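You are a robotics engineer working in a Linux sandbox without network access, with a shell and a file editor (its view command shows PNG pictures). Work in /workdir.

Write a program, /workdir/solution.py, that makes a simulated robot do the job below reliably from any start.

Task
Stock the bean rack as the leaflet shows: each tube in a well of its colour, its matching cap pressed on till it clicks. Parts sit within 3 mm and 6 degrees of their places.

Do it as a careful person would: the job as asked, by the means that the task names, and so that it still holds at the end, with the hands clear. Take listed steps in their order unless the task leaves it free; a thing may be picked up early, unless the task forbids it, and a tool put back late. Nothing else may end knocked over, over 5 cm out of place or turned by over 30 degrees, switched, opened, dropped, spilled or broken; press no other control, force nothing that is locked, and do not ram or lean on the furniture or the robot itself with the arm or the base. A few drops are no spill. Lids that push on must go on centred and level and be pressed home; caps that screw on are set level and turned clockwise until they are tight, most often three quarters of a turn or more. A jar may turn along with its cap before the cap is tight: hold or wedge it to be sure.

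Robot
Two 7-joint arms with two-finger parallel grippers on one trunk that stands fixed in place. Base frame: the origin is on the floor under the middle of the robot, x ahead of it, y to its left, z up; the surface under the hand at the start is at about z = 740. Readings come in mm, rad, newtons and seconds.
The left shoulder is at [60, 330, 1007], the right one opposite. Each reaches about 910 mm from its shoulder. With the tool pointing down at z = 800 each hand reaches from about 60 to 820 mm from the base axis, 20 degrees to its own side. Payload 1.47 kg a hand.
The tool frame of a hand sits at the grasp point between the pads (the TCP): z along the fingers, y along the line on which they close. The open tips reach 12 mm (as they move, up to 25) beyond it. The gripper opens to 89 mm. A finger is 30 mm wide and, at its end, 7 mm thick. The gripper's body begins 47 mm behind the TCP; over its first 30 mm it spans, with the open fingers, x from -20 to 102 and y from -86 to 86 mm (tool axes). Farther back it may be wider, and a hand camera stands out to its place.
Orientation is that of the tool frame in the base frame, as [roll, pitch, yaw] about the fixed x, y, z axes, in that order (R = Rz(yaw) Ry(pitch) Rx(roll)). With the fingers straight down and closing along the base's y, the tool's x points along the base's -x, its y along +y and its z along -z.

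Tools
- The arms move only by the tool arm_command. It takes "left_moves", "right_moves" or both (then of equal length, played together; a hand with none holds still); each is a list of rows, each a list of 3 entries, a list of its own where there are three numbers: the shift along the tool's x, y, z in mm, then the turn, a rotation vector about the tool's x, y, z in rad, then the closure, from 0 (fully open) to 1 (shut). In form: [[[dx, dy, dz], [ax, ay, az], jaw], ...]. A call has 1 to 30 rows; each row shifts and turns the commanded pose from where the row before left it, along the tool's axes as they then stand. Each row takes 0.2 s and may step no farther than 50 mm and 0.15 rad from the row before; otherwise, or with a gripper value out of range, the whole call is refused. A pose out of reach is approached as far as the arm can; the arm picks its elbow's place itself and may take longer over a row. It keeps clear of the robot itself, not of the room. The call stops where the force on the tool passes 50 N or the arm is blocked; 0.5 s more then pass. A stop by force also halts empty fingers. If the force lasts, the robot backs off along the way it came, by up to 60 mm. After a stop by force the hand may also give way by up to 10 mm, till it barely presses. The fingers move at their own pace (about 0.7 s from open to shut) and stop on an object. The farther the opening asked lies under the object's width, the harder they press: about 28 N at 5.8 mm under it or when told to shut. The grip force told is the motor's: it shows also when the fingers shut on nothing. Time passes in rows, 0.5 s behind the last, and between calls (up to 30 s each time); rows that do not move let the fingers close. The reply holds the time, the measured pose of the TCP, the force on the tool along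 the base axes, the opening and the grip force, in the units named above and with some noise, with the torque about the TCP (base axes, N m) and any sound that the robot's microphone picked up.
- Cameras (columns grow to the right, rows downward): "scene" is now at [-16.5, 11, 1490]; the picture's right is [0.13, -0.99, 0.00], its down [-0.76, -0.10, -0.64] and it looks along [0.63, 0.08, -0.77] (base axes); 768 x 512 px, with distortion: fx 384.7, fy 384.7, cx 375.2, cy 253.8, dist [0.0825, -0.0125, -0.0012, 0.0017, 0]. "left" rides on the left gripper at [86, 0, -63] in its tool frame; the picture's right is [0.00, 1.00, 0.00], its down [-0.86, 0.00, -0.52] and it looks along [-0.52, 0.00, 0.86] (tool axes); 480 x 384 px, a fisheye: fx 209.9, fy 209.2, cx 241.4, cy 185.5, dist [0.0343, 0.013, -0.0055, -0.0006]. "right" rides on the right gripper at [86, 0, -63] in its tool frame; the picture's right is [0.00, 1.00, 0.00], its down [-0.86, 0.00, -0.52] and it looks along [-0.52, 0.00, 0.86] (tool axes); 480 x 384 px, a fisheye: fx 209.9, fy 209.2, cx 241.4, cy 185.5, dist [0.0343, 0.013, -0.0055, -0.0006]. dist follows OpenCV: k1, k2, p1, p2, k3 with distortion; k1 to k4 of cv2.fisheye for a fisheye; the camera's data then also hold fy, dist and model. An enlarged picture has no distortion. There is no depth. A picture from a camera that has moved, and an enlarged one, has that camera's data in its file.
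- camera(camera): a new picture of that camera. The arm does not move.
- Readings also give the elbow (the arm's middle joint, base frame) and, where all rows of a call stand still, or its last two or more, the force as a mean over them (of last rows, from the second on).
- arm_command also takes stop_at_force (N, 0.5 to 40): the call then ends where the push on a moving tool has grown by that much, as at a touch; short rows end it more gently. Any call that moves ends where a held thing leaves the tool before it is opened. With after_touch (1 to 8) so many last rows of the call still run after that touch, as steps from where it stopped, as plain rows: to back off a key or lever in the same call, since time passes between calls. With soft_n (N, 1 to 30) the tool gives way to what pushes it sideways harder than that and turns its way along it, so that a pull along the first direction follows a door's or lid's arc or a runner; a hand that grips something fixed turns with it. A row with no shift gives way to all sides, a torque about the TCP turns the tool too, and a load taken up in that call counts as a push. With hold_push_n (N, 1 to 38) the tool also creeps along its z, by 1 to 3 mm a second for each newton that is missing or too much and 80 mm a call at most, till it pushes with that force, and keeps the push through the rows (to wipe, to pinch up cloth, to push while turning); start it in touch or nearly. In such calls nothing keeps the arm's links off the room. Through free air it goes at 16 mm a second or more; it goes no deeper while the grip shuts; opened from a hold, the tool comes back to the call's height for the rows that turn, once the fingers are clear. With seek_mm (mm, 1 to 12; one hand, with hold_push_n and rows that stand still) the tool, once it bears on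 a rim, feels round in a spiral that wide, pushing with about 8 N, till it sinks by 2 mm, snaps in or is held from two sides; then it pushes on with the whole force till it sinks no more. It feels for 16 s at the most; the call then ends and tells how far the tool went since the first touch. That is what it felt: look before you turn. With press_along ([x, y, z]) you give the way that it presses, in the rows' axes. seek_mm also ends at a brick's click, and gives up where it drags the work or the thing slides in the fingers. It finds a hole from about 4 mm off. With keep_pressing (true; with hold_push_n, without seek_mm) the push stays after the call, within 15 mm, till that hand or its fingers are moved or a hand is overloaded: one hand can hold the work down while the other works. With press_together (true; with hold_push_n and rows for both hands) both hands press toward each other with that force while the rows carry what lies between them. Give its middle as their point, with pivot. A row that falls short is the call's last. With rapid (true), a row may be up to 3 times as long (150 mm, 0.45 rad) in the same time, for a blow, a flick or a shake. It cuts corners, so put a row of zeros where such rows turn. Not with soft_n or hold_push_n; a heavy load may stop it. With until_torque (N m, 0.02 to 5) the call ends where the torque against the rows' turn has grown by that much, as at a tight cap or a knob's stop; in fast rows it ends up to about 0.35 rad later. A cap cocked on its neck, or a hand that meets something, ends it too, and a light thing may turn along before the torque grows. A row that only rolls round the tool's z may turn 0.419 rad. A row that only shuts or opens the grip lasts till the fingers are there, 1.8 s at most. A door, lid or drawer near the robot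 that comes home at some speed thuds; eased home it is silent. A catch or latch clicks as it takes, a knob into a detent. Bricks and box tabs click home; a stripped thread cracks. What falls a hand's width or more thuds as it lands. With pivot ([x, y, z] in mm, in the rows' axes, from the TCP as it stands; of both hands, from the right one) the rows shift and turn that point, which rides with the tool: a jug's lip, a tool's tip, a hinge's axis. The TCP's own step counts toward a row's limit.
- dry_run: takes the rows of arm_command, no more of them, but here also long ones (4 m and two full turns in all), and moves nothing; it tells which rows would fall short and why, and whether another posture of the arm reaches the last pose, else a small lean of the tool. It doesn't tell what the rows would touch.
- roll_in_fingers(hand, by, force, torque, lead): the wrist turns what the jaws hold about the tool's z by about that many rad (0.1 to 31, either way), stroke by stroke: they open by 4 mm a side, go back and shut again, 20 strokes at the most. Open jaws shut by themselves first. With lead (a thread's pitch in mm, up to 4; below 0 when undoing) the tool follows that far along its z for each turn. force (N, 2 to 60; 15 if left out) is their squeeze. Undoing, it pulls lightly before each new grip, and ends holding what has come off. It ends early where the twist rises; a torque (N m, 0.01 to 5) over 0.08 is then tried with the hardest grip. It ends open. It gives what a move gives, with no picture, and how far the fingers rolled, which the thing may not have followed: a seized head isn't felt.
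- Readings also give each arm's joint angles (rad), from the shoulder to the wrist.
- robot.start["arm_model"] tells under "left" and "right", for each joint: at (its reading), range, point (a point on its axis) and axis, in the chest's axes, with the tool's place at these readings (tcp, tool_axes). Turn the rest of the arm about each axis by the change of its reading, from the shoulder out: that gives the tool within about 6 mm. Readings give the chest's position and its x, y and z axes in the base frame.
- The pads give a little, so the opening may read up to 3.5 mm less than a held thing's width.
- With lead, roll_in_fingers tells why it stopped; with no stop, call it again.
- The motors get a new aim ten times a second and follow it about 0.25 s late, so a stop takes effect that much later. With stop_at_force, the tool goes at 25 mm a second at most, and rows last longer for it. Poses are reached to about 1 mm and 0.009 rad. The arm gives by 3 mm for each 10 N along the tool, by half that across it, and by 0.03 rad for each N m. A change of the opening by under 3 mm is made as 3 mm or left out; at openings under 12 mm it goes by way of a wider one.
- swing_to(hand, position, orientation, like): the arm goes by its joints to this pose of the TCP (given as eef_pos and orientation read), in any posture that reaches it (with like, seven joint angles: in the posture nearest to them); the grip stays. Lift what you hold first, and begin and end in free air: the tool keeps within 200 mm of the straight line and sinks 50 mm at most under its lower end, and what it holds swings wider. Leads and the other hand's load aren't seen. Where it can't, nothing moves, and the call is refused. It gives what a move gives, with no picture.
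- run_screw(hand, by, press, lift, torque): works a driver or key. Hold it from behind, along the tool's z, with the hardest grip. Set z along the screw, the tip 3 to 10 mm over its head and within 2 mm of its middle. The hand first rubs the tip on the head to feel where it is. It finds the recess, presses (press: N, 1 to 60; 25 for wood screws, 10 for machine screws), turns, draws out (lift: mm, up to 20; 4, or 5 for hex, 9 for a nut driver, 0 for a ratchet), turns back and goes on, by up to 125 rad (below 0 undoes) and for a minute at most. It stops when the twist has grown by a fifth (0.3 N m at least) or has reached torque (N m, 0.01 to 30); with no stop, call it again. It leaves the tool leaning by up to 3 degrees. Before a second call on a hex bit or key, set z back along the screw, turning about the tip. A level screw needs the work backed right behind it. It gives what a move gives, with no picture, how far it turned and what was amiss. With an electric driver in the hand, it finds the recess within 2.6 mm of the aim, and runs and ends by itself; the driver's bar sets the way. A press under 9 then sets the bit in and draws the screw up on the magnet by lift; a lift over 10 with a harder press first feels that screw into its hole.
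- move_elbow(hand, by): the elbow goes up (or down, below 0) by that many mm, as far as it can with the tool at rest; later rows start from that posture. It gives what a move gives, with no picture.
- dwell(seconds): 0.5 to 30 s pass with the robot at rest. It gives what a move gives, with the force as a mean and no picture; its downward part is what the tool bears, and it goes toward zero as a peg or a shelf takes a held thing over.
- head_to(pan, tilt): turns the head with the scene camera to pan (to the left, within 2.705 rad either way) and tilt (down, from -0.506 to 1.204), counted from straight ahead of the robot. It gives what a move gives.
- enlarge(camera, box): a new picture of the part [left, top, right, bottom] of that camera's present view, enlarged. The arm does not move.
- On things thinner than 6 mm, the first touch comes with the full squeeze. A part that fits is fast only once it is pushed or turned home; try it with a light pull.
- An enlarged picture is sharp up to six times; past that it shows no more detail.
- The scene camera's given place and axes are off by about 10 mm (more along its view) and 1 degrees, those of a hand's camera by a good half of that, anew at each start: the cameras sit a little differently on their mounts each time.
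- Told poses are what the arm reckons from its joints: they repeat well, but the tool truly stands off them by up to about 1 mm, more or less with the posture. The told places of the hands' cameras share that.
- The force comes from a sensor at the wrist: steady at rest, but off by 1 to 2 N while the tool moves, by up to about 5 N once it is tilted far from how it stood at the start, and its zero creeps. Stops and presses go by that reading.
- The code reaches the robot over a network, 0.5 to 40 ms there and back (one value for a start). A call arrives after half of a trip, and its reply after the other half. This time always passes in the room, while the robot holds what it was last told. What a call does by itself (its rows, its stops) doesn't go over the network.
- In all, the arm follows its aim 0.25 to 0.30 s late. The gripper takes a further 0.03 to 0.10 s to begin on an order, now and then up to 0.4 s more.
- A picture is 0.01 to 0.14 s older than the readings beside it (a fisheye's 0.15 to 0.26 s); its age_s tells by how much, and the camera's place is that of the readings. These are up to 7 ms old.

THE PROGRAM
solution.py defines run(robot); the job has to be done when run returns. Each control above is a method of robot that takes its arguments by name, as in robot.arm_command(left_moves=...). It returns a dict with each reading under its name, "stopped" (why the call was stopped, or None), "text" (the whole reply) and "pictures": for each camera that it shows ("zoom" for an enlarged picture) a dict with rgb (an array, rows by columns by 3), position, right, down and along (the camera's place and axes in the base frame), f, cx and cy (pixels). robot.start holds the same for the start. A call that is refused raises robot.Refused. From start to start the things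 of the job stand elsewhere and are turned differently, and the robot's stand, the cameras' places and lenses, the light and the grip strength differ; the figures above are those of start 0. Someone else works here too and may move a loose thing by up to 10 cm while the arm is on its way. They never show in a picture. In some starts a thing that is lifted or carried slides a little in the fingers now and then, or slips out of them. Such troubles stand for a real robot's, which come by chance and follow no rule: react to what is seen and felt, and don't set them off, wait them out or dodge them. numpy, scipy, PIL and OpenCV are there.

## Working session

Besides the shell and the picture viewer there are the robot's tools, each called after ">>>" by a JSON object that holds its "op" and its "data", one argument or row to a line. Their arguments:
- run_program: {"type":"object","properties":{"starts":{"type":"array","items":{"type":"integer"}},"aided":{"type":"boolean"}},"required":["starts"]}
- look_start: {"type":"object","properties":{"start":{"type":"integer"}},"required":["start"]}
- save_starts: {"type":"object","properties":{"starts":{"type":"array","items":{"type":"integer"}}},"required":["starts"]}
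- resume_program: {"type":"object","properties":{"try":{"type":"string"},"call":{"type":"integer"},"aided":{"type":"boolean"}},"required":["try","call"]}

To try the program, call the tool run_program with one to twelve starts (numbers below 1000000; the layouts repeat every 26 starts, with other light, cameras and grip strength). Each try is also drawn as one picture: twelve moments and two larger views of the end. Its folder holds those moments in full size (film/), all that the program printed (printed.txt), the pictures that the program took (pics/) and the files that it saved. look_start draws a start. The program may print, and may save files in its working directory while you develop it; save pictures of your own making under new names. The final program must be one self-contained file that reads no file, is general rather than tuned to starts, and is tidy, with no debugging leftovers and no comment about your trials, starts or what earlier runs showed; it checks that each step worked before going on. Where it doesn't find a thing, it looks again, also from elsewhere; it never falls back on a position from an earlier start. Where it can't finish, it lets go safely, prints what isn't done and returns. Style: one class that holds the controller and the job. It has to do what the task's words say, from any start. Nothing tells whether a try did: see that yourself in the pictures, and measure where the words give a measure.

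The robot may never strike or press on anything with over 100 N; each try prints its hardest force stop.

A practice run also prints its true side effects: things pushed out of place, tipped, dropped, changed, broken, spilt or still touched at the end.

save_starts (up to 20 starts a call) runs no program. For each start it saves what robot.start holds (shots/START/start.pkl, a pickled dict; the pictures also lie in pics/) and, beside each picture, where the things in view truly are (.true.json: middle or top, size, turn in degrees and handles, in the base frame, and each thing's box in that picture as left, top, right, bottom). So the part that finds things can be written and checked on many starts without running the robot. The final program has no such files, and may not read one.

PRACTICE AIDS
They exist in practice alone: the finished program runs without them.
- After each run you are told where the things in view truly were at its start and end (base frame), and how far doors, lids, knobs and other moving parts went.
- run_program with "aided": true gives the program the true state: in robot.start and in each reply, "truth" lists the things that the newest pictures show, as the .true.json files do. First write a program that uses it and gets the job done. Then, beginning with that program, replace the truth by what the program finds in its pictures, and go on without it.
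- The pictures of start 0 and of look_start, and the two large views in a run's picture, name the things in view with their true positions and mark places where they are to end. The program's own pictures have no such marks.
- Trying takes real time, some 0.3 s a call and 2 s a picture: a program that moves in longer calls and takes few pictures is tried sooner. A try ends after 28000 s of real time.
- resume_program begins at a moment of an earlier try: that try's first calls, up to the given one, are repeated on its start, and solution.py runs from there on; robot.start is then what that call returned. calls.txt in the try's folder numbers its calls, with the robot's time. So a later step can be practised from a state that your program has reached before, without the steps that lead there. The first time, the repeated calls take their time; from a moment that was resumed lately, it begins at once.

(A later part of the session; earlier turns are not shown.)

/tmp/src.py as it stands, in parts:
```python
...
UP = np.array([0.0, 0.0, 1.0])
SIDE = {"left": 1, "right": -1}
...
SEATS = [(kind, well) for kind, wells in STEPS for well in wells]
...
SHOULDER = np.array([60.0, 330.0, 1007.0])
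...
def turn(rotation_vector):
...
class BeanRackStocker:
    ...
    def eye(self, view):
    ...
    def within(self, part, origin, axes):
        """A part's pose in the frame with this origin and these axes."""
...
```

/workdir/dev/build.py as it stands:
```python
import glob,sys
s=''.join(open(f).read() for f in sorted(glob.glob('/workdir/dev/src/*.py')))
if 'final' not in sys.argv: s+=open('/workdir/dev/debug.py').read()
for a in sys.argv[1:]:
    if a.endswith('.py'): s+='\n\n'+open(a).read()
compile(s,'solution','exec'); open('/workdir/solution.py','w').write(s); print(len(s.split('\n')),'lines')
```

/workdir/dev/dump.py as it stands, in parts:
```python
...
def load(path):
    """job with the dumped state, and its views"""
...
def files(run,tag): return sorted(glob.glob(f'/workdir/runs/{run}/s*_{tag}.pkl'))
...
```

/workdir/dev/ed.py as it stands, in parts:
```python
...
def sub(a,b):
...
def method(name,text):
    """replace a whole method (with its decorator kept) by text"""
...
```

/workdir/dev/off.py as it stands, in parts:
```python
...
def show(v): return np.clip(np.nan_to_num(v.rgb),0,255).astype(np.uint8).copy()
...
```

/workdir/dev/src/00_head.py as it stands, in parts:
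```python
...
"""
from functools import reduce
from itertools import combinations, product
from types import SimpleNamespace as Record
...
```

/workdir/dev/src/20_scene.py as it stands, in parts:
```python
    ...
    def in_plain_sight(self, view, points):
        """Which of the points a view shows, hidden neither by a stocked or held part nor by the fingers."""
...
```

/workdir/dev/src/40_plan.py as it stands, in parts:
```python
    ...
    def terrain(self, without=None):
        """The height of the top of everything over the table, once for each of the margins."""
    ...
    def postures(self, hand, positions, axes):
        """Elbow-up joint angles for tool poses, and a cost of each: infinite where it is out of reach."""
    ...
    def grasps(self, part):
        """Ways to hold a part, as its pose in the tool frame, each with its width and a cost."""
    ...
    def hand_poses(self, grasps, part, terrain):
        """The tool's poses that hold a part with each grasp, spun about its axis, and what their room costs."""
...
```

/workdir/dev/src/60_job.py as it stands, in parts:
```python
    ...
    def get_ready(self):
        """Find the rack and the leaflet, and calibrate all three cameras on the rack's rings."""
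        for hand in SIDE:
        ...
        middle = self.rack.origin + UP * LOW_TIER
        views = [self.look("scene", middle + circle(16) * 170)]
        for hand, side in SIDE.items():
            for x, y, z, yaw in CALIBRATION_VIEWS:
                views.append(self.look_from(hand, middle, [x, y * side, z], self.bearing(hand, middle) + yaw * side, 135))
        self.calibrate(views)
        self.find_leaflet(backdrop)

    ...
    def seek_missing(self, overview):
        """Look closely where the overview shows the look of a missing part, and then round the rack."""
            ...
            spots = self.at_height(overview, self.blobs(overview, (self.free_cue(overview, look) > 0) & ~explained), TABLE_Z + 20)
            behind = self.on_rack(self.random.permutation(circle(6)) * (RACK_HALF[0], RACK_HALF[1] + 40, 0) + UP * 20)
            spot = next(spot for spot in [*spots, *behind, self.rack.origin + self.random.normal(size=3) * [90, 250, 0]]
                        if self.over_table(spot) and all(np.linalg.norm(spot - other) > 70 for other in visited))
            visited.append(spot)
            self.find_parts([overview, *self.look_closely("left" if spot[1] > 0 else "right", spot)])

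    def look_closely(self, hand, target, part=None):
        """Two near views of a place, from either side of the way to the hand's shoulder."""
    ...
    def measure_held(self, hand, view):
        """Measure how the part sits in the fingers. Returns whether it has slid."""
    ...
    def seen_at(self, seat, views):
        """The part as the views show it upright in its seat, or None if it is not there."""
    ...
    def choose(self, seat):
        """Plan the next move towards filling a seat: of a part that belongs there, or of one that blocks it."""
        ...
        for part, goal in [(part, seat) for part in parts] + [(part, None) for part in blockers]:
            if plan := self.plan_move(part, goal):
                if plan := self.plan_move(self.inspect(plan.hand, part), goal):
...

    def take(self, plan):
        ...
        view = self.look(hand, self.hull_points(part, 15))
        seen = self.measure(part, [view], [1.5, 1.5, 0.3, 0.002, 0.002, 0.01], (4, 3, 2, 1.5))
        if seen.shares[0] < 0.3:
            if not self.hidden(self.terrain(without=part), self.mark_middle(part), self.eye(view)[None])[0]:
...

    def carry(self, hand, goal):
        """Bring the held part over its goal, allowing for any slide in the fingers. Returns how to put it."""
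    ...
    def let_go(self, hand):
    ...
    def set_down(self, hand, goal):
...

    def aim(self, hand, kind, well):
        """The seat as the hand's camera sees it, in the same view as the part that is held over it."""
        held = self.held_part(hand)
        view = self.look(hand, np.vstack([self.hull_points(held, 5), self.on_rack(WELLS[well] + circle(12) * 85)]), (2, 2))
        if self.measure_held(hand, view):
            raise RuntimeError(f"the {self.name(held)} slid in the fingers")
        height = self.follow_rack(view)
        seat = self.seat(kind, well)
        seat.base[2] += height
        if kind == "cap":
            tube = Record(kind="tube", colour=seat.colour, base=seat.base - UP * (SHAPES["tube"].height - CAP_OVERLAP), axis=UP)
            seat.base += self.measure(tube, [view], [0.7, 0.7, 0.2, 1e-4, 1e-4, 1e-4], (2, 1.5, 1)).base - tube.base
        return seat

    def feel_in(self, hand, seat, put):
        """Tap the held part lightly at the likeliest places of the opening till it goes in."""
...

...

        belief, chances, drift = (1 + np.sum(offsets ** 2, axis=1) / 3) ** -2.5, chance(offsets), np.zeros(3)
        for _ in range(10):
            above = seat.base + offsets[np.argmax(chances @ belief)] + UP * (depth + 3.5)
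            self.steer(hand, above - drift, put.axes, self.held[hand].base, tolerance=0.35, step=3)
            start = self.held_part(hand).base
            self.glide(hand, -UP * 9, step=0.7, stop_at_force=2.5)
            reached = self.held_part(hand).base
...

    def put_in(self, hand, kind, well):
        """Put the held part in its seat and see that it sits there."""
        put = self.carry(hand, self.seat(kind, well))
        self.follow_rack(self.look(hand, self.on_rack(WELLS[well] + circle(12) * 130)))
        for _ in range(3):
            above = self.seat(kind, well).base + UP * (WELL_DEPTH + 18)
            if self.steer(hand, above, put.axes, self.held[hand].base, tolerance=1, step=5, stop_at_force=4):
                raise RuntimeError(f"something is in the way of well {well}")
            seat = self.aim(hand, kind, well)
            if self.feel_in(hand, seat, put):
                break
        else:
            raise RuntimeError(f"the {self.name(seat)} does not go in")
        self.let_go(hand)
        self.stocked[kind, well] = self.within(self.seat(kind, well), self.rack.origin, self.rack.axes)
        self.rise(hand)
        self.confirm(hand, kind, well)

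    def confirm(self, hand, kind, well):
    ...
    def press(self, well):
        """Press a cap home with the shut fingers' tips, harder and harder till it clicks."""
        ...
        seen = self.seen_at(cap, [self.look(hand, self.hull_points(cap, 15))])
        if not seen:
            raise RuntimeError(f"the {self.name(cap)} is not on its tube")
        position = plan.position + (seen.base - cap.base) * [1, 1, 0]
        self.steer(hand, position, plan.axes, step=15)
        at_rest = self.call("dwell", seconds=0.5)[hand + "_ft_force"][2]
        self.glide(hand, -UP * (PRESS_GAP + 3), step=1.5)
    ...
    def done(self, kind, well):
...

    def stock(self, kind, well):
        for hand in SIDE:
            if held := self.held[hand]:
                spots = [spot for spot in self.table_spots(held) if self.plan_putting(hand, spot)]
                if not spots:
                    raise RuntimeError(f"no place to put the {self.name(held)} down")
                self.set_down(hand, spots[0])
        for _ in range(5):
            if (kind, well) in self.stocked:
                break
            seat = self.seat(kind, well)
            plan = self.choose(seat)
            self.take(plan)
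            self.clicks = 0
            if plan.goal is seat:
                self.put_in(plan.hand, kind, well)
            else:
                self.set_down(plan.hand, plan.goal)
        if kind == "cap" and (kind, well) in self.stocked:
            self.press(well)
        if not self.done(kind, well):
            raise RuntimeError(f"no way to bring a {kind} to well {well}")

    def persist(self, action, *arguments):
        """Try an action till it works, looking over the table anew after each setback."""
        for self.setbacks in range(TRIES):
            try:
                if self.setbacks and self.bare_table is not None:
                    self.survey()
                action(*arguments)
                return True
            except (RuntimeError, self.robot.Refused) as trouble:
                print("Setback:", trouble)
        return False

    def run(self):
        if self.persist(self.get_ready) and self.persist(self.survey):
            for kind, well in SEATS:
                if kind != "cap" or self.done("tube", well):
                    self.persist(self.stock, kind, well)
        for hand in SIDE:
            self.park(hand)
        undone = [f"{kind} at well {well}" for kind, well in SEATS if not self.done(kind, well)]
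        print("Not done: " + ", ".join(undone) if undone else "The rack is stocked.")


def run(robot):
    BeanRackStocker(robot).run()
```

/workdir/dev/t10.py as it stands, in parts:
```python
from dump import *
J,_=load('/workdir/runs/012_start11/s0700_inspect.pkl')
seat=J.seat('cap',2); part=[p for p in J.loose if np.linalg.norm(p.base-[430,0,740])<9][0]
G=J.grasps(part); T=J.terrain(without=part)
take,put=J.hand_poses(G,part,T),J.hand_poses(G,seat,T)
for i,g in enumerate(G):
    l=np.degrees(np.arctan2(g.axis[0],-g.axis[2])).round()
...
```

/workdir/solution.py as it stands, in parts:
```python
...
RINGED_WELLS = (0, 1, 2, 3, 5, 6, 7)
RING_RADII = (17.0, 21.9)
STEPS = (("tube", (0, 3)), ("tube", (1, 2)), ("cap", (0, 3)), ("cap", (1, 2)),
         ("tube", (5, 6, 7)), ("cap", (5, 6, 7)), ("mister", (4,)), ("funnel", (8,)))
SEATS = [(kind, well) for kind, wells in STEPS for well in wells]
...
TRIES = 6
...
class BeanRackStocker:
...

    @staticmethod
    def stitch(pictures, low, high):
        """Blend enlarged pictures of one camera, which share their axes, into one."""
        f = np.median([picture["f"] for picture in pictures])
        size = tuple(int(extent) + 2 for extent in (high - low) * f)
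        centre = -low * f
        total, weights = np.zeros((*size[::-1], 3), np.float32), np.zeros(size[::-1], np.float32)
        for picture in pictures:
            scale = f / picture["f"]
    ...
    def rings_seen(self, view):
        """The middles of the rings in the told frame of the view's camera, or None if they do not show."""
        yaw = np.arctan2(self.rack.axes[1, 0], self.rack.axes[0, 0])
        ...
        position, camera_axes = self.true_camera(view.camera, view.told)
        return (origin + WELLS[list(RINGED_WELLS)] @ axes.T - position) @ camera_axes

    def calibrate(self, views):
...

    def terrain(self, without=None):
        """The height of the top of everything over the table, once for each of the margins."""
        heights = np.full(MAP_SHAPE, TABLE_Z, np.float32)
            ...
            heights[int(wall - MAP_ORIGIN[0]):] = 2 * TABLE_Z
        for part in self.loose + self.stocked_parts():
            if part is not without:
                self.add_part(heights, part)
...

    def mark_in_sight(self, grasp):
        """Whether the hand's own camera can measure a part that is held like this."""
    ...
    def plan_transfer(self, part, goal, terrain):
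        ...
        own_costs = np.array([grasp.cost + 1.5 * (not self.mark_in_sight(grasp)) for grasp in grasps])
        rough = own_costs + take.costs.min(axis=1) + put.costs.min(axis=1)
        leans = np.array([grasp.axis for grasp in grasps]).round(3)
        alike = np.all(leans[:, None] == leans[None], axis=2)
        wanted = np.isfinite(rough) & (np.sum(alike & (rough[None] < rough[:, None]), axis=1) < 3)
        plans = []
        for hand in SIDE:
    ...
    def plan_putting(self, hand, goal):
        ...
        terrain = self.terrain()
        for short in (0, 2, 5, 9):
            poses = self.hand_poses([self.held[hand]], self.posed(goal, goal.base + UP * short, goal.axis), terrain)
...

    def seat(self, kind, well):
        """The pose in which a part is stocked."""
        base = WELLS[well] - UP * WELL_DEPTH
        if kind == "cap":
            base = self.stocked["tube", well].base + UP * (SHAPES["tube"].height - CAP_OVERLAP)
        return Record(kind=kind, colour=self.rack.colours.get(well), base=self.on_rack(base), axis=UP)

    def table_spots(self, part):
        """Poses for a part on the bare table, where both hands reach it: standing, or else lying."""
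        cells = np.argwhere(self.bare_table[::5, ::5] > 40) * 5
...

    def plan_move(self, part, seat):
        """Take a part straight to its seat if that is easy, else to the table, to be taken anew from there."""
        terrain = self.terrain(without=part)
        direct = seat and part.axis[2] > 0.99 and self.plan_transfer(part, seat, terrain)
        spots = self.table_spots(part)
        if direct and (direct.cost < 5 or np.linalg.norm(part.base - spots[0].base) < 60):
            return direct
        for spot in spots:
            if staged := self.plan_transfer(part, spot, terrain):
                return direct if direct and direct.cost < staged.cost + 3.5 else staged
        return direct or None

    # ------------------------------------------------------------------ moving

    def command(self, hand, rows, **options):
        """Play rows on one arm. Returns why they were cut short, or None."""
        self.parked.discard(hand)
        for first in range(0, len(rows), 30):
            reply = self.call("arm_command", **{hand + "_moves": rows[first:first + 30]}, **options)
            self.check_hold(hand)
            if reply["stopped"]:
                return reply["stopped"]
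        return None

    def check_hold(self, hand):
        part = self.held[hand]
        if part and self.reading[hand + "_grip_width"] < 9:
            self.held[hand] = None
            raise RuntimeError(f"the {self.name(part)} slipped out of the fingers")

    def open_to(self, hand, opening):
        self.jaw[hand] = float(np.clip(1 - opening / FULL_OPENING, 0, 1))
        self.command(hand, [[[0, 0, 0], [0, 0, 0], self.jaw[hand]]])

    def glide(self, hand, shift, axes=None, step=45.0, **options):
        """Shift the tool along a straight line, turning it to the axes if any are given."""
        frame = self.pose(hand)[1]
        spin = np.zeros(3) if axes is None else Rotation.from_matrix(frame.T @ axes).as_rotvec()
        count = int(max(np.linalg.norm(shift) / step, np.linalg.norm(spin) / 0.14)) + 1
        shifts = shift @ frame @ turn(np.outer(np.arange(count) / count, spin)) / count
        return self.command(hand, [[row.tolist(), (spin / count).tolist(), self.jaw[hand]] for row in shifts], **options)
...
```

```bash
cd /workdir/dev && time python3 t10.py | tail -30; cat > t14.py <<'EOF'
# the largest rack x at which each seat can be filled, by yaw
from dump import *
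J,_=load(files('011_start4','survey')[0]); J.boards=[];J.collars=[];J.loose=[];J.leaflet.corners[:,0]+=300
J.rack.origin=np.array([600.,0,740]); J.rack.axes=np.eye(3); J.stocked={}
for kind,well in SEATS:
    seat=J.seat(kind,well); T=J.terrain(); G=[g for g in J.grasps(seat) if g.axis[2]<-.45]
    P=J.hand_poses(G,seat,T); ok=P.grades>0
    pos,ax,lift=P.positions[ok]-J.rack.origin,P.axes[ok],P.lifts[ok]
    row=[]
    for yaw in range(-180,180,20):
        R=turn(UP*np.radians(yaw)); lo,hi=500,820
        for _ in range(6):
            x=(lo+hi)/2; p=pos@R.T+[x,0,740]; a=R@ax; good=False
            for h in SIDE:
                w=p-250*a[:,:,2]-SHOULDER*[1,SIDE[h],1]; i=np.argsort(np.linalg.norm(w,axis=1))[:60]
                good|=np.isfinite(J.postures(h,p[i],a[i])[1]+J.postures(h,p[i]+np.outer(lift[i],UP),a[i])[1]).any()
            lo,hi=(x,hi) if good else (lo,x)
        row.append('%d'%(lo))
    print('%6s %d %4d'%(kind,well,len(pos)),' '.join(row))
    J.stocked[kind,well]=J.within(seat,J.rack.origin,J.rack.axes)
print(' '*12,' '.join('%3d'%y for y in range(-180,180,20)))
EOF
time python3 t14.py
```

```text
20.0 [ 7.09  0.   23.35] 0.43 inf 1.8 6 [np.float64(5.1), np.float64(2.7)]
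20.0 [ 7.09  0.   19.35] 0.3 inf 1.8 6 [np.float64(5.1), np.float64(2.8)]
32.0 [-14.5    0.    30.07] 2.3 0.78 1.28 20 [np.float64(1.6), np.float64(1.6)]
32.0 [-14.5    0.    27.57] 1.63 0.78 1.28 17 [np.float64(1.6), np.float64(1.6)]
32.0 [-14.5    0.    25.57] 1.1 inf 1.28 10 [np.float64(1.6), np.float64(1.7)]
32.0 [-14.5    0.    22.57] 0.43 inf 1.28 8 [np.float64(1.6), np.float64(1.7)]
32.0 [-14.5    0.    18.57] 0.43 inf 1.28 6 [np.float64(2.6), np.float64(1.7)]
32.0 [-9.5   0.   30.07] 2.15 inf 1.28 16 [np.float64(1.4), np.float64(1.4)]
32.0 [-9.5   0.   27.57] 1.48 inf 1.28 13 [np.float64(1.5), np.float64(1.4)]
32.0 [-9.5   0.   25.57] 0.95 inf 1.28 11 [np.float64(1.5), np.float64(1.4)]
32.0 [-9.5   0.   22.57] 0.15 inf 1.28 10 [np.float64(1.5), np.float64(1.6)]
32.0 [-9.5   0.   18.57] 0.15 inf 1.28 10 [np.float64(1.6), np.float64(1.6)]
32.0 [-4.5   0.   30.07] 2.0 inf 1.28 10 [np.float64(1.5), np.float64(1.5)]
32.0 [-4.5   0.   27.57] 1.33 inf 1.28 10 [np.float64(1.5), np.float64(1.6)]
32.0 [-4.5   0.   25.57] 0.8 inf 1.28 10 [np.float64(2.5), np.float64(2.4)]
32.0 [-4.5   0.   22.57] 0.0 inf 2.28 10 [np.float64(2.4), np.float64(2.4)]
32.0 [-4.5   0.   18.57] 0.0 inf 1.28 10 [np.float64(2.5), np.float64(2.4)]
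32.0 [ 0.5   0.   30.07] 2.15 inf 2.28 6 [np.float64(3.5), np.float64(2.5)]
32.0 [ 0.5   0.   27.57] 1.48 inf 2.28 6 [np.float64(2.5), np.float64(2.5)]
32.0 [ 0.5   0.   25.57] 0.95 inf 2.28 6 [np.float64(2.5), np.float64(2.5)]
32.0 [ 0.5   0.   22.57] 0.15 inf 2.28 6 [np.float64(3.5), np.float64(2.5)]
32.0 [ 0.5   0.   18.57] 0.15 inf 2.28 6 [np.float64(3.5), np.float64(2.6)]
32.0 [ 5.5   0.   30.07] 2.96 inf 2.28 2 [np.float64(3.4), np.float64(3.6)]
32.0 [ 5.5   0.   27.57] 2.0 inf 1.28 2 [np.float64(2.4), np.float64(2.6)]
32.0 [ 5.5   0.   25.57] 1.28 inf 1.28 2 [np.float64(2.4), np.float64(2.6)]
32.0 [ 5.5   0.   22.57] 0.43 inf 2.28 2 [np.float64(3.4), np.float64(inf)]
32.0 [ 5.5   0.   18.57] 0.43 inf 2.28 2 [np.float64(3.5), np.float64(inf)]
namespace(hand='left', cost=np.float64(3.858425493057078), grasp=namespace(kind='cap', colour='green', base=array([-7.91,  0.  , 30.85]), axis=array([ 0.34,  0.  , -0.94]), width=36.0, cost=np.float64(2.15)), position=array([427.28,   2.11, 771.69]), axes=array([[ 0.91, -0.24,  0.33],
       [-0.23, -0.97, -0.08],
       [ 0.34, -0.  , -0.94]]), lift=np.float64(39.0), grade=np.int64(4), part=namespace(kind='cap', colour='green', base=array([430.3 ,   1.35, 740.  ]), axis=array([-0.,  0.,  1.]), shares=array([0.95, 0.95]), score=np.float64(1862.4769342975244), support=np.float64(0.9545454545454546)), goal=namespace(kind='cap', colour='green', base=array([732.74,   6.53, 854.5 ]), axis=array([0., 0., 1.])))
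  tube 0 3909 500 800 810 500 500 500 500 500 500 500 500 500 500 500 500 500 815 815
  tube 3 3873 500 500 500 500 500 500 500 810 800 500 815 815 500 500 500 500 500 500
  tube 1 2458 815 815 815 815 815 815 815 815 815 815 815 815 815 815 500 815 815 815
  tube 2 1724 815 815 815 815 815 815 815 815 815 815 815 815 815 815 815 815 815 815
   cap 0 5394 815 800 810 795 500 500 500 500 500 500 500 500 500 500 500 815 815 815
   cap 3 5394 500 500 500 500 500 500 795 810 800 815 815 815 815 500 500 500 500 500
   cap 1 2824 815 815 500 815 815 815 815 815 815 815 815 815 815 815 815 815 500 500
   cap 2 2188 815 815 815 815 815 815 815 815 815 815 815 815 815 815 815 815 815 815
  tube 5 1466 815 815 815 815 500 500 500 500 815 815 815 815 815 805 800 780 760 805
  tube 6  962 815 815 815 680 500 815 815 815 815 815 815 810 800 785 785 800 810 815
  tube 7 1052 815 815 500 500 500 815 815 815 815 815 785 750 780 800 805 815 815 815
   cap 5 3714 815 815 815 500 500 500 500 500 815 815 815 815 815 815 815 815 800 815
   cap 6 1971 815 815 500 815 815 815 815 815 815 815 815 815 815 815 815 815 815 815
   cap 7 2466 815 815 500 815 815 815 815 815 815 815 815 800 800 810 815 815 815 815
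mister 4 1803 710 775 815 815 815 815 500 500 500 815 815 815 815 815 805 765 725 695
funnel 8  198 815 815 815 815 815 815 815 735 630 595 605 630 655 685 715 785 815 815
             -180 -160 -140 -120 -100 -80 -60 -40 -20   0  20  40  60  80 100 120 140 160
real	0m2.432s
user	0m2.344s
sys	0m0.127s

real	0m45.808s
user	0m45.398s
sys	0m0.178s
```

```bash
cd /workdir/dev && grep -h "Setback\|END" ../runs/01[123]*/out.txt | sort | uniq -c | sort -rn | head -30; python3 - <<'EOF'
from dump import *
for tag in ('survey','inspect','take','held'):
    J,V=load(files('012_start7',tag)[0]); print(tag,[(v.camera,v.rgb.shape,round(v.f)) for v in V])
EOF
grep -n "tap mister" ../runs/012_start*/out.txt | head -20; ls ../runs/012_start7/ | grep -v pkl
```

```text
     53 Setback: no place to put the red tube down
      6 Setback: the rack is no longer where it was
      6 Setback: no way to bring a cap to well 2
      6 Setback: no red cap in view
      6 Setback: no leaflet in view
      4 Setback: no funnel in view
      2 Setback: the fingers did not close on the red cap
      2 Setback: the blue tube slid in the fingers
      1 Setback: the red tube slid in the fingers
      1 Setback: the red tube cannot be put down as it is held
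      1 Setback: the mister is no longer where it was
      1 Setback: the mister cannot be put down as it is held
      1 Setback: the funnel slipped out of the fingers
      1 Setback: the funnel cannot be put down as it is held
      1 Setback: the fingers met something on their way to the red tube
      1 Setback: the fingers met something on their way to the blue tube
      1 Setback: it found no way there; nothing moved
      1 2713 3749.8 END cpu 438 rss 736
      1 1782 2445.6 END cpu 272 rss 612
      1 1743 1613.2 END cpu 599 rss 615
      1 1526 1603.9 END cpu 188 rss 602
      1 1252 1701.9 END cpu 197 rss 610
      1  188  191.1 END cpu 27 rss 637
      1  138  130.3 END cpu 25 rss 647
      1  118  113.0 END cpu 21 rss 637
      1   68   32.2 END cpu 6 rss 260
survey [('left', (906, 925, 3), 607), ('left', (863, 923, 3), 603), ('right', (842, 925, 3), 568), ('right', (923, 913, 3), 602)]
inspect [('left', (915, 815, 3), 959), ('left', (914, 805, 3), 953)]
take [('left', (480, 480, 3), 706)]
held [('left', (480, 480, 3), 525)]
../runs/012_start0/out.txt:377:1386 1914.3     tap mister from [0.18 0.46] at [-0.22  0.36 12.5 ] tool [0.01 0.43] False [-0.1, -0.3, 0.2] [0.03, -0.04, -0.01]
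../runs/012_start0/out.txt:378:1387 1916.9     tap mister from [-0.22  0.36] at [-0.06  0.33  1.6 ] tool [-0.11  0.32] False [-0.8, 0.2, 3.9] [0.08, 0.1, 0.01]
../runs/012_start11/out.txt:541:2207 3182.2     tap mister from [0.47 0.23] at [-0.18  0.21 17.63] tool [-0.27  0.05] True [-0.3, 1.2, -0.5] [-0.12, 0.02, -0.01]
../runs/012_start11/out.txt:542:2214 3190.2     tap mister from [ 1.37 -0.77] at [ 0.82 -0.29 18.93] tool [ 0.67 -0.56] True [-0.3, 0.9, -0.7] [-0.06, 0.03, -0.02]
../runs/012_start11/out.txt:543:2221 3198.3     tap mister from [-0.98 -1.59] at [-0.41 -0.55 18.53] tool [0.27 0.64] True [0.3, 2.2, -0.7] [-0.12, -0.02, -0.01]
../runs/012_start11/out.txt:544:2228 3206.7     tap mister from [-0.43  1.63] at [-0.48  1.41 16.93] tool [-1.46 -0.29] True [-0.3, 0.9, -0.9] [-0.15, -0.04, -0.02]
../runs/012_start11/out.txt:545:2234 3214.8     tap mister from [0.92 0.61] at [ 0.72  0.81 18.73] tool [-0.33 -1.03] True [-0.5, 1.1, -0.5] [-0.17, 0.02, -0.02]
../runs/012_start11/out.txt:546:2241 3223.4     tap mister from [-2.03 -0.17] at [-1.28  0.61 16.73] tool [-1.17  0.8 ] True [-0.3, 0.9, -0.8] [-0.04, -0.1, 0.0]
../runs/012_start11/out.txt:547:2248 3231.1     tap mister from [-0.33 -2.57] at [ 0.27 -2.57 19.73] tool [2.35 1.06] True [-0.2, 0.8, -0.1] [-0.11, -0.07, -0.01]
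../runs/012_start11/out.txt:548:2255 3239.0     tap mister from [-2.23 -2.37] at [-2.23 -2.17 19.63] tool [0.75 3.02] True [-0.2, 0.8, 0.0] [-0.14, -0.04, 0.0]
../runs/012_start11/out.txt:549:2262 3247.0     tap mister from [ 0.37 -1.57] at [ 0.17 -1.47 19.43] tool [1.35 0.59] True [-0.2, 1.0, 0.6] [-0.19, -0.07, 0.0]
../runs/012_start11/out.txt:550:2269 3255.3     tap mister from [-2.03 -0.87] at [-1.38 -0.09 18.23] tool [-0.61  1.24] True [0.0, 1.2, 0.2] [-0.07, -0.06, -0.01]
../runs/012_start11/out.txt:553:2279 3265.3     tap mister from [0.15 0.18] at [-0.1   0.35 17.35] tool [-0.35 -0.09] True [0.0, 0.5, -0.7] [-0.09, -0.01, -0.01]
../runs/012_start11/out.txt:554:2286 3273.2     tap mister from [ 0.05 -0.42] at [ 0.2  -0.35 18.05] tool [0.4 0. ] True [-0.5, 1.3, -0.1] [-0.14, -0.08, -0.01]
../runs/012_start11/out.txt:555:2290 3279.4     tap mister from [-1.15 -0.72] at [-0.7  -0.15 11.55] tool [-0.22  0.68] False [-0.1, 1.0, -0.8] [-0.15, -0.03, -0.01]
../runs/012_start11/out.txt:556:2291 3282.4     tap mister from [-0.7  -0.15] at [-0.5  -0.25  2.15] tool [-0.04  0.56] True [-0.4, 1.1, 0.2] [-0.08, -0.03, 0.0]
../runs/012_start7/out.txt:338:1200 1636.0     tap mister from [-0.05 -0.24] at [ 0.32 -0.58 13.82] tool [0.45 0.48] True [0.3, -1.0, 0.6] [0.12, -0.09, 0.02]
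../runs/012_start7/out.txt:339:1201 1638.7     tap mister from [ 0.32 -0.58] at [ 0.42 -0.38  1.42] tool [0.5  0.26] False [0.5, -0.6, 3.3] [0.12, -0.01, 0.02]
calls.txt
film.png
out.txt
printed.txt
solution.py
```

```bash
cd /workdir/dev && grep -c "no leaflet\|no place to put\|found no way" ../runs/01[123]*/out.txt; grep -B6 -m1 "no place to put" ../runs/011_start*/out.txt | cut -c1-220; grep -B4 -A2 "found no way" ../runs/01*/out.txt | cut -c1-220; diff <(sed -n '/def find_leaflet/,/no leaflet/p' ../runs/011_start0/solution.py) <(sed -n '/def find_leaflet/,/no leaflet/p' src/20_scene.py) | head -5
```

```text
../runs/011_start0/out.txt:6
../runs/011_start4/out.txt:0
../runs/011_start7/out.txt:106
../runs/012_start0/out.txt:1
../runs/012_start1/out.txt:0
../runs/012_start10/out.txt:0
../runs/012_start11/out.txt:0
../runs/012_start2/out.txt:0
../runs/012_start3/out.txt:0
../runs/012_start30/out.txt:0
../runs/012_start5/out.txt:0
../runs/012_start6/out.txt:0
../runs/012_start7/out.txt:0
../runs/012_start8/out.txt:0
../runs/012_start9/out.txt:0
../runs/013_start3/out.txt:0
../runs/013_start30/out.txt:0
../runs/013_start9/out.txt:0
../runs/011_start7/out.txt- 167  155.1    held [-83.61   0.    11.1 ] w 29.3
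../runs/011_start7/out.txt- 167  155.1 FAIL tube 3 the red tube cannot be put down as it is held
../runs/011_start7/out.txt-Setback: the red tube cannot be put down as it is held
../runs/011_start7/out.txt- 175  158.4     rack scene [-0.1  -0.39] h -0.11 [0.88]
../runs/011_start7/out.txt- 202  176.0 survey 14 + 1 boards 2 9 cpu 46
../runs/011_start7/out.txt- 202  176.0 ===== tube 3 try 1 cpu 46
../runs/011_start7/out.txt: 202  176.0 FAIL tube 3 no place to put the red tube down
../runs/012_start0/out.txt-1750 2413.2     measure_held funnel [446.2  78.6 786. ] t0.2 sh[0.77] err[0.1 1.6 1. ] tt0 dtool [-0.06 -0.09  0.39] dang 0.1
../runs/012_start0/out.txt-1750 2413.2 FAIL funnel 8 the rack is no longer where it was
../runs/012_start0/out.txt-Setback: the rack is no longer where it was
../runs/012_start0/out.txt-1760 2422.4     rack scene [-1.1  -0.16] h -0.08 [0.98]
../runs/012_start0/out.txt:Setback: it found no way there; nothing moved
../runs/012_start0/out.txt-Not done: funnel at well 8
../runs/012_start0/out.txt-1782 2445.6 END cpu 272 rss 612
2,25c2,23
<         """The leaflet is the pale four-sided sheet that stands on the table."""
<         pale = ((self.cue(view, "grey") > 0) & (view.rgb.mean(axis=2) > 125)).astype(np.uint8)
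<         contours, _ = cv2.findContours(cv2.morphologyEx(pale, cv2.MORPH_CLOSE, np.ones((5, 5))),
<                                        cv2.RETR_EXTERNAL, cv2.CHAIN_APPROX_SIMPLE)
```

```bash
cd /workdir/dev && python3 - <<'EOF'
from ed import *
# ---------------- terrain with an explicit list of parts
sub('''    def terrain(self, without=None):
        """The height of the top of everything over the table, once for each of the margins."""''',
'''    def terrain(self, without=None, parts=None):
        """The height of the top of everything over the table, once for each of the margins."""''')
sub('''        for part in self.loose + self.stocked_parts():
            if part is not without:''','''        for part in parts or self.loose + self.stocked_parts():
            if part is not without:''')
method('seat','''
    def seat(self, kind, well):
        """The pose in which a part is stocked."""
        base = WELLS[well] - UP * WELL_DEPTH
        if kind == "cap":
            tube = self.stocked.get(("tube", well))
            base = (tube.base if tube else base) + UP * (SHAPES["tube"].height - CAP_OVERLAP)
        return Record(kind=kind, colour=self.rack.colours.get(well), base=self.on_rack(base), axis=UP)
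''')
sub('''        rough = own_costs + take.costs.min(axis=1) + put.costs.min(axis=1)
        leans = np.array([grasp.axis for grasp in grasps]).round(3)
        alike = np.all(leans[:, None] == leans[None], axis=2)
        wanted = np.isfinite(rough) & (np.sum(alike & (rough[None] < rough[:, None]), axis=1) < 3)
''','''        wanted = self.shortlist(grasps, own_costs + take.costs.min(axis=1) + put.costs.min(axis=1))
''')
sub('''    def mark_in_sight(self, grasp):''','''    @staticmethod
    def shortlist(grasps, costs):
        """Which grasps are among the four cheapest of their lean."""
        leans = np.array([grasp.axis for grasp in grasps]).round(3)
        alike = np.all(leans[:, None] == leans[None], axis=2)
        return np.isfinite(costs) & (np.sum(alike & (costs[None] < costs[:, None]), axis=1) < 4)

    def mark_in_sight(self, grasp):''')
sub('''        for short in (0, 2, 5, 9):''','''        for short in (0, 2, 5, 9, 14):''')
method('plan_move','''
    def plan_move(self, part, seat):
        """Take a part straight to its seat if that is easy, else to the table, to be taken anew from there."""
        terrain, upright = self.terrain(without=part), part.axis[2] > 0.99
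        direct = seat and upright and self.plan_transfer(part, seat, terrain)
        spots = self.table_spots(part)
        others = [spot for spot in spots if angle_between(spot.axis, part.axis) > 0.2 or np.linalg.norm(spot.base - part.base) > 60]
        if direct and (direct.cost < 5 or others[0] is not spots[0]):
            return direct
        for spot in others:
            if staged := self.plan_transfer(part, spot, terrain):
                return direct if direct and direct.cost < staged.cost + 3.5 else staged
        return direct or None

    def rack_moves(self):
        """The shifts and turns of the rack, the gentlest first, after which its last wells can be filled."""
        seats, needs = [self.seat(*seat) for seat in SEATS], []
        for index in (-1, -2):
            grasps = self.grasps(seats[index])
            poses = self.hand_poses(grasps, seats[index], self.terrain(parts=seats[:index]))
            needs.append((poses, self.shortlist(grasps, poses.costs.min(axis=1))))
        edges = [np.linspace(corners, np.roll(corners, 1, axis=0), 30).reshape(-1, 2)
                 for corners in (*self.boards, self.leaflet.corners[:2, :2])]
        things = np.vstack(edges + [self.hull_points(part)[:, :2] for part in self.loose]) - self.rack.origin[:2]

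        def cost(shift, angle):
            seen = [(things - shift[:2] * share) @ (turn(UP * angle * share) @ self.rack.axes)[:2, :2] for share in (0.5, 1)]
            overlap = np.max(np.min(RACK_HALF + 8 - np.abs(seen), axis=-1))
            size = np.array([np.linalg.norm(shift), abs(angle)]) / RACK_LEEWAY
            return size @ size + 4 * (size.max() > 1) + max(overlap, 0) / 3

        def serves(poses, wanted, shift, angle):
            origin, spin = self.rack.origin, turn(UP * angle)
            positions = origin + shift + (poses.positions - origin) @ spin.T + [14 if shift.any() else 4, 0, 0]
            moved = Record(positions=positions, axes=spin @ poses.axes, costs=poses.costs, lifts=poses.lifts)
            return any(np.isfinite(self.reach_costs(hand, moved, wanted)).any() for hand in SIDE)

        shifts = [-length * way for length in (15, 30, 44, 60, 80, 100) for way in circle(3, -0.75, 1.5)]
        moves = sorted(product(shifts, np.radians([0, -8, 8, -16, 16, -24, 24, -36, 36])), key=lambda move: cost(*move))
        return (move for move in [(np.zeros(3), 0.0), *moves] if all(serves(*need, *move) for need in needs))

    def plan_draw(self, shift, angle):
        """The best hand and poses to draw the empty rack by its high tier with, or None."""
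        terrain, points, spin, plans = self.terrain(), self.hand_points(RACK_OPENING), turn(UP * angle), []
        for hand, along, yaw in product(SIDE, np.linspace(-81, 81, 7), (0, np.pi)):
            grip = self.on_rack([along, WELLS[0, 1], HIGH_TIER - 13 + self.tip_length(RACK_HALF[1])])
            positions = np.array([grip, self.rack.origin + shift + spin @ (grip - self.rack.origin)])
            axes = np.array([np.eye(3), spin]) @ self.rack.axes @ turn(UP * yaw) @ FINGERS_DOWN
            cloud = self.placed(points, positions, axes)[0]
            if np.all(cloud[:, 2] > terrain[1][self.cells(cloud)]):
                cost = self.postures(hand, positions, axes)[1].sum() + abs(along) / 30
                plans.append(Record(hand=hand, cost=cost, positions=positions, axes=axes))
        return min((plan for plan in plans if np.isfinite(plan.cost)), key=lambda plan: plan.cost, default=None)
''')
sub('''RING_RADII = (17.0, 21.9)
''','''RING_RADII = (17.0, 21.9)
RACK_LEEWAY, RACK_OPENING = (45.0, np.radians(25)), 72.0
''')
# ---------------- swing
method('swing','''
    def free_ways(self, hand, start, end):
        """The joint angles to pass between two postures, for ways on which the hand meets nothing."""
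        terrain, load = self.terrain(), self.load_points(hand)
        for detour in np.linspace(0, 1, 80):
            via = (start + end) / 2 + detour * (UP_AND_IN + 0.25 * self.random.normal(size=7))
            path = np.vstack([np.linspace(start, via, 14), np.linspace(via, end, 14)])
            lifts = self.lift_needed(terrain, self.placed(load, *self.forward(hand, path)[:2]))
            if lifts.max() <= max(8, lifts[0], lifts[-1]):
                yield [via] * bool(detour)

    def swing(self, hand, position, axes):
        """Swing through free air to a pose, by way of a higher one where something is in the way."""
        self.rise(hand)
        self.parked.discard(hand)
        end = self.postures(hand, position[None], axes[None])[0][0]
        for attempt in range(5):
            start = np.array(self.reading[hand + "_joint angles"])
            way = next(islice(self.free_ways(hand, start, end), 6 * attempt, None), None)
            if way is None:
                break
            stops = [(*(pose[0] for pose in self.forward(hand, via[None])[:2]), via) for via in way]
            with suppress(self.robot.Refused):
                for stop, frame, joints in stops + [(position, axes, end)]:
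                    reply = self.call("swing_to", hand=hand, position=stop.tolist(), like=joints.tolist(),
                                      orientation=Rotation.from_matrix(frame).as_euler("xyz").tolist())
                    self.check_hold(hand)
                    if reply["stopped"]:
                        raise RuntimeError(reply["stopped"])
                return
        raise RuntimeError("no free way for the arm")
''')
sub('''from functools import reduce
from itertools import combinations, product''','''from contextlib import suppress
from functools import reduce
from itertools import combinations, islice, product''')
# ---------------- calibration without keeping pictures
sub('''        """The middles of the rings in the told frame of the view's camera, or None if they do not show."""''',
'''        """A view's camera and told pose, and the rings' middles in that camera's frame; None if they do not show."""''')
sub('''        return (origin + WELLS[list(RINGED_WELLS)] @ axes.T - position) @ camera_axes
''','''        return view.camera, view.told, (origin + WELLS[list(RINGED_WELLS)] @ axes.T - position) @ camera_axes
''')
method('calibrate','''
    def calibrate(self, sightings):
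        """Find the rack's pose and the mounts' errors that make all these sightings of its rings agree."""
        cameras = sorted({camera for camera, _, _ in sightings})
        expected = np.array([6.0, 6.0, 8.0, 0.012, 0.012, 0.012])

        def misfit(values):
            self.rack.origin, self.rack.axes = np.append(values[:2], TABLE_Z), turn(UP * values[2])
            self.mount.update(zip(cameras, values[3:].reshape(-1, 6) * expected))
            terms = [values[3:] * 0.7]
            for camera, told, rings in sightings:
                position, axes = self.true_camera(camera, told)
                terms.append((position + rings @ axes.T - self.on_rack(WELLS[list(RINGED_WELLS)])).ravel())
            return np.concatenate(terms)

        yaw = np.arctan2(self.rack.axes[1, 0], self.rack.axes[0, 0])
        guess = np.concatenate([self.rack.origin[:2], [yaw], *(self.mount[camera] / expected for camera in cameras)])
        misses = misfit(least_squares(misfit, guess, loss="soft_l1", x_scale="jac").x)[6 * len(cameras):]
        if len(sightings) < 2 * len(CALIBRATION_VIEWS) or np.sqrt(np.mean(misses ** 2)) > 1.2:
            raise RuntimeError("the views of the rack do not agree")
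''')
sub('''        views = [self.look("scene", middle + circle(16) * 170)]
        for hand, side in SIDE.items():
            for x, y, z, yaw in CALIBRATION_VIEWS:
                views.append(self.look_from(hand, middle, [x, y * side, z], self.bearing(hand, middle) + yaw * side, 135))
        self.calibrate(views)
''','''        sightings = [self.rings_seen(self.look("scene", middle + circle(16) * 170))]
        for hand, side in SIDE.items():
            for x, y, z, yaw in CALIBRATION_VIEWS:
                view = self.look_from(hand, middle, [x, y * side, z], self.bearing(hand, middle) + yaw * side, 135)
                sightings.append(self.rings_seen(view))
        self.calibrate(list(filter(None, sightings)))
''')
# ---------------- survey
method('survey','''
    def overview(self):
        """See the whole table with the scene camera: where the rack stands and where the table is bare."""
        for hand in SIDE:
            self.park(hand)
        view = self.look("scene", WORK_AREA, (3, 2))
        try:
            self.follow_rack(view)
        except RuntimeError:
            self.find_rack(view)
        self.map_bare_table(self.look("scene", WORK_AREA * [0.6, 1, 1]))
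        return view

    def survey(self):
        """Look over the table with empty hands, each half with the scene camera and twice with its hand's."""
        overview = self.overview()
        if any(self.held.values()):
            self.empty_hands()
            overview = self.overview()
        halves = {hand: [] for hand in SIDE}
        for hand, side in SIDE.items():
            middle = self.rack.origin + [20, 290 * side, 30]
            for offset in np.array(SURVEY_VIEWS) * [1, side, 1]:
                halves[hand].append(self.look_from(hand, middle, offset, 0.7 * self.bearing(hand, middle + offset), 300))
        self.map_boards([overview, *halves["left"], *halves["right"]])
        for hand in SIDE:
            self.find_parts([overview, *halves.pop(hand)])
        self.seek_missing(overview)
''')
sub('''            spot = next(spot for spot in [*spots, *behind, self.rack.origin + self.random.normal(size=3) * [90, 250, 0]]
                        if self.over_table(spot) and all(np.linalg.norm(spot - other) > 70 for other in visited))
''','''            spot = next((spot for spot in [*spots, *self.random.permutation([*behind, *beside])]
                         if self.over_table(spot) and all(np.linalg.norm(spot - other) > 70 for other in visited)), behind[0])
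''')
sub('''            behind = self.on_rack(self.random.permutation(circle(6)) * (RACK_HALF[0], RACK_HALF[1] + 40, 0) + UP * 20)
''','''            behind = self.on_rack(circle(6) * (RACK_HALF[0], RACK_HALF[1] + 40, 0) + UP * 20)
            beside = self.rack.origin + self.random.normal(size=(2, 3)) * [90, 250, 0] + UP * 20
''')
# ---------------- take
method('take','''
    def sight(self, hand, part):
        """A loose part as the hand's camera sees it from where it is, or as expected if it is hidden there."""
        view = self.look(hand, self.hull_points(part, 15))
        seen = self.measure(part, [view], [1.5, 1.5, 0.3, 0.002, 0.002, 0.01], (4, 3, 2, 1.5))
        edges = np.vstack([piece[0] for piece in self.outline(part, part.base, part.axis, self.eye(view))])
        in_sight = self.in_plain_sight(view, edges).mean()
        if seen.shares[0] > max(0.4 * in_sight, 0.25):
            return seen
        if in_sight > 0.6 and not self.hidden(self.terrain(without=part), self.mark_middle(part), self.eye(view)[None])[0]:
            raise RuntimeError(f"the {self.name(part)} is no longer where it was")
        return part

    def lower(self, hand, position, axes):
        """Go down gently to a pose. Returns whether nothing was in the way."""
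        if self.steer(hand, position, axes, tolerance=0.8, step=3, stop_at_force=4):
            self.glide(hand, UP * 1.2)
        return self.pose(hand)[0][2] < position[2] + 3.7

    def take(self, plan):
        """Go down to a part, looking at it twice on the way, grip it and lift it."""
        hand, seen = plan.hand, plan.part
        self.travel(hand, plan.position + UP * plan.lift, plan.axes)
        self.open_to(hand, plan.grasp.width + FINGER_PLAY)
        for height in (22, 0):
            seen = self.sight(hand, seen)
            position = plan.position + self.mark_middle(seen) - self.mark_middle(plan.part)
            if height:
                self.steer(hand, position + UP * (plan.lift - 15), plan.axes, tolerance=1)
            if not self.lower(hand, position + UP * height, plan.axes):
                raise RuntimeError(f"the fingers met something on their way to the {self.name(seen)}")
        self.open_to(hand, 0)
        if abs(self.reading[hand + "_grip_width"] - plan.grasp.width) > 3.5:
            self.open_to(hand, plan.grasp.width + FINGER_PLAY)
            raise RuntimeError(f"the fingers did not close on the {self.name(seen)}")
        held = self.within(seen, *self.pose(hand))
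        self.held[hand] = self.posed(held, held.base * [1, 0, 1], held.axis * [1, 0, 1])
        self.held[hand].width = plan.grasp.width
        self.loose = [other for other in self.loose if other is not plan.part]
        self.rise(hand)
''')
sub('''        seen = self.measure(part, [view], [1.5, 1.5, 0.3, 0.002, 0.002, 0.01], (4, 3, 2, 1.5))
''','''        seen = self.measure(part, [view], [1.5, 1.5, 0.3, 0.002, 0.002, 0.01], (4, 3, 2, 1.5))
''')
sub('''    def aim(self, hand, kind, well):''','''    def empty_hands(self):
        """Put what the hands hold on the bare table: standing, lying, or at a pinch as it hangs."""
        for hand in SIDE:
            if held := self.held[hand]:
                spots = self.table_spots(held)
                axis = FINGERS_DOWN @ held.axis
                base = spots[0].base - axis * SHAPES[held.kind].height / 2
                spots.append(self.posed(held, base + UP * (TABLE_Z - self.lowest_z(held.kind, base, axis)), axis))
                self.set_down(hand, next((spot for spot in spots if self.plan_putting(hand, spot)), spots[-1]))

    def draw_rack_near(self):
        """Slide the empty rack towards the robot if its last wells could not be filled where it stands."""
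        for _ in range(3):
            for shift, angle in self.rack_moves():
                if not shift.any():
                    return
                if plan := self.plan_draw(shift, angle):
                    break
            else:
                return
            hand, (start, end), (axes, end_axes) = plan.hand, plan.positions, plan.axes
            self.travel(hand, start + UP * 60, axes)
            self.open_to(hand, RACK_OPENING)
            self.follow_rack(self.look(hand, self.rack_corners()))
            if not self.lower(hand, start, axes):
                raise RuntimeError("the fingers met something on their way to the rack")
            self.open_to(hand, 0)
            self.glide(hand, end - start, end_axes, step=1.5, stop_at_force=25)
            self.open_to(hand, RACK_OPENING)
            self.glide(hand, UP * 50, step=10)
            self.find_rack(self.overview())
            self.survey()

    def aim(self, hand, kind, well):''')
method('aim','''
    def aim(self, hand, kind, well):
        """The seat as the hand's camera sees it beside the part that is held over it; None if the part has slid."""
        held = self.held_part(hand)
        view = self.look(hand, np.vstack([self.hull_points(held, 5), self.on_rack(WELLS[well] + circle(12) * 85)]), (2, 2))
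        if self.measure_held(hand, view):
            return None
        height = self.follow_rack(view)
        seat = self.seat(kind, well)
        seat.base[2] += height
        if kind == "cap":
            tube = Record(kind="tube", colour=seat.colour, base=seat.base - UP * (SHAPES["tube"].height - CAP_OVERLAP), axis=UP)
            seat.base += self.measure(tube, [view], [0.7, 0.7, 0.2, 1e-4, 1e-4, 1e-4], (2, 1.5, 1)).base - tube.base
        return seat
''')
sub('''        for _ in range(10):
            above = seat.base + offsets''','''        for force in (2.5, 3.5, *[4.5] * 8):
            above = seat.base + offsets''')
sub('''step=0.7, stop_at_force=2.5)''','''step=0.7, stop_at_force=force)''')
method('put_in','''
    def put_in(self, hand, kind, well):
        """Put the held part in its seat and see that it sits there."""
        for _ in range(4):
            put = self.carry(hand, self.seat(kind, well))
            self.follow_rack(self.look(hand, self.on_rack(WELLS[well] + circle(12) * 130)))
            above = self.seat(kind, well).base + UP * (WELL_DEPTH + 18)
            if self.steer(hand, above, put.axes, self.held[hand].base, tolerance=1, step=5, stop_at_force=4):
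                raise RuntimeError(f"something is in the way of well {well}")
            if (seat := self.aim(hand, kind, well)) and self.feel_in(hand, seat, put):
                break
        else:
            raise RuntimeError(f"the {kind} does not go in at well {well}")
        self.let_go(hand)
        self.stocked[kind, well] = self.within(self.seat(kind, well), self.rack.origin, self.rack.axes)
        self.rise(hand)
        self.confirm(hand, kind, well)
''')
sub('''        if not seen:
            raise RuntimeError(f"the {self.name(cap)} is not on its tube")
        position = plan.position + (seen.base - cap.base) * [1, 1, 0]
''','''        if not seen:
            self.confirm(hand, "cap", well)
            self.travel(hand, plan.position + UP * plan.lift, plan.axes)
        position = plan.position + ((seen or self.seat("cap", well)).base - cap.base) * [1, 1, 0]
''')
method('stock','''
    def stock(self, kind, well):
        """Bring a part to its seat, by way of the table where that takes a new grip, and press a cap home."""
        for _ in range(6):
            seat = self.seat(kind, well)
            for part in self.loose:
                if self.name(part) == self.name(seat) and np.linalg.norm(part.base - seat.base) < 5 and part.axis[2] > 0.995:
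                    self.stocked[kind, well] = self.within(seat, self.rack.origin, self.rack.axes)
                    self.loose = [other for other in self.loose if other is not part]
            if (kind, well) in self.stocked:
                break
            plan = self.choose(seat)
            self.take(plan)
            self.clicks = 0
            if plan.goal is seat:
                self.put_in(plan.hand, kind, well)
            else:
                self.set_down(plan.hand, plan.goal)
        if kind == "cap" and (kind, well) in self.stocked and well not in self.clicked:
            self.press(well)
        if not self.done(kind, well):
            raise RuntimeError(f"no way to bring a {kind} to well {well}")

    def review(self):
        """See that the topmost part of every well is still in its seat."""
        for hand in SIDE:
            self.park(hand)
        views = [self.look("scene", self.rack.origin + UP * 60 + circle(16) * 190, (2, 2))]
        self.follow_rack(views[0])
        for kind, well in list(self.stocked):
            seat = self.seat(kind, well)
            if kind != "tube" and not self.seen_at(seat, views):
                with suppress(RuntimeError):
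                    self.confirm("left" if seat.base[1] > 0 else "right", kind, well, near=False)

    def withdraw(self):
        self.empty_hands()
        for hand in SIDE:
            self.park(hand)
''')
method('confirm','''
    def confirm(self, hand, kind, well, near=True):
        """See that a part sits in its seat: from where the hand is, if that is near, or from two other places."""
        seat, part = self.seat(kind, well), None
        if near:
            view = self.look(hand, np.vstack([self.hull_points(seat, 10), self.on_rack(WELLS[well] + circle(12) * 85)]), (2, 2))
            self.follow_rack(view)
            part = self.seen_at(self.seat(kind, well), [view])
        part = part or self.seen_at(self.seat(kind, well), self.look_closely(hand, self.mark_middle(seat)))
        if not part:
            del self.stocked[kind, well]
            raise RuntimeError(f"the {self.name(seat)} is not in its seat")
        self.stocked[kind, well].base[:2] = self.within(part, self.rack.origin, self.rack.axes).base[:2]
''')
sub('''            self.take(plan)
            self.clicks = 0
''','''            self.take(plan)
            self.clicks = 0
            self.clicked.discard(well if kind == "cap" else None)
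''')
method('persist','''
    def persist(self, action, *arguments, look_again=True):
        """Try an action till it works, looking over the table anew after each setback."""
        for self.setbacks in range(TRIES):
            try:
                if self.setbacks and look_again:
                    self.survey()
                action(*arguments)
                return True
            except (RuntimeError, ValueError, cv2.error, self.robot.Refused) as trouble:
                print("Setback:", trouble)
        return False
''')
method('run','''
    def run(self):
        if self.persist(self.get_ready, look_again=False) and self.persist(self.survey, look_again=False):
            self.persist(self.draw_rack_near)
            for _ in range(2):
                for kind, well in SEATS:
                    if not self.done(kind, well) and (kind != "cap" or self.done("tube", well)):
                        self.persist(self.stock, kind, well)
                self.persist(self.review)
                if all(self.done(*seat) for seat in SEATS):
                    break
        self.persist(self.withdraw, look_again=False)
        undone = [f"{kind} at well {well}" for kind, well in SEATS if not self.done(kind, well)]
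        print("Not done: " + ", ".join(undone) if undone else "The rack is stocked.")
''')
EOF
tail -50 src/60_job.py | head -5; python3 build.py; python3 -m pyflakes ../solution.py 2>/dev/null | head
```

```text
            self.press(well)
        if not self.done(kind, well):
            raise RuntimeError(f"no way to bring a {kind} to well {well}")

    def review(self):
1839 lines
```

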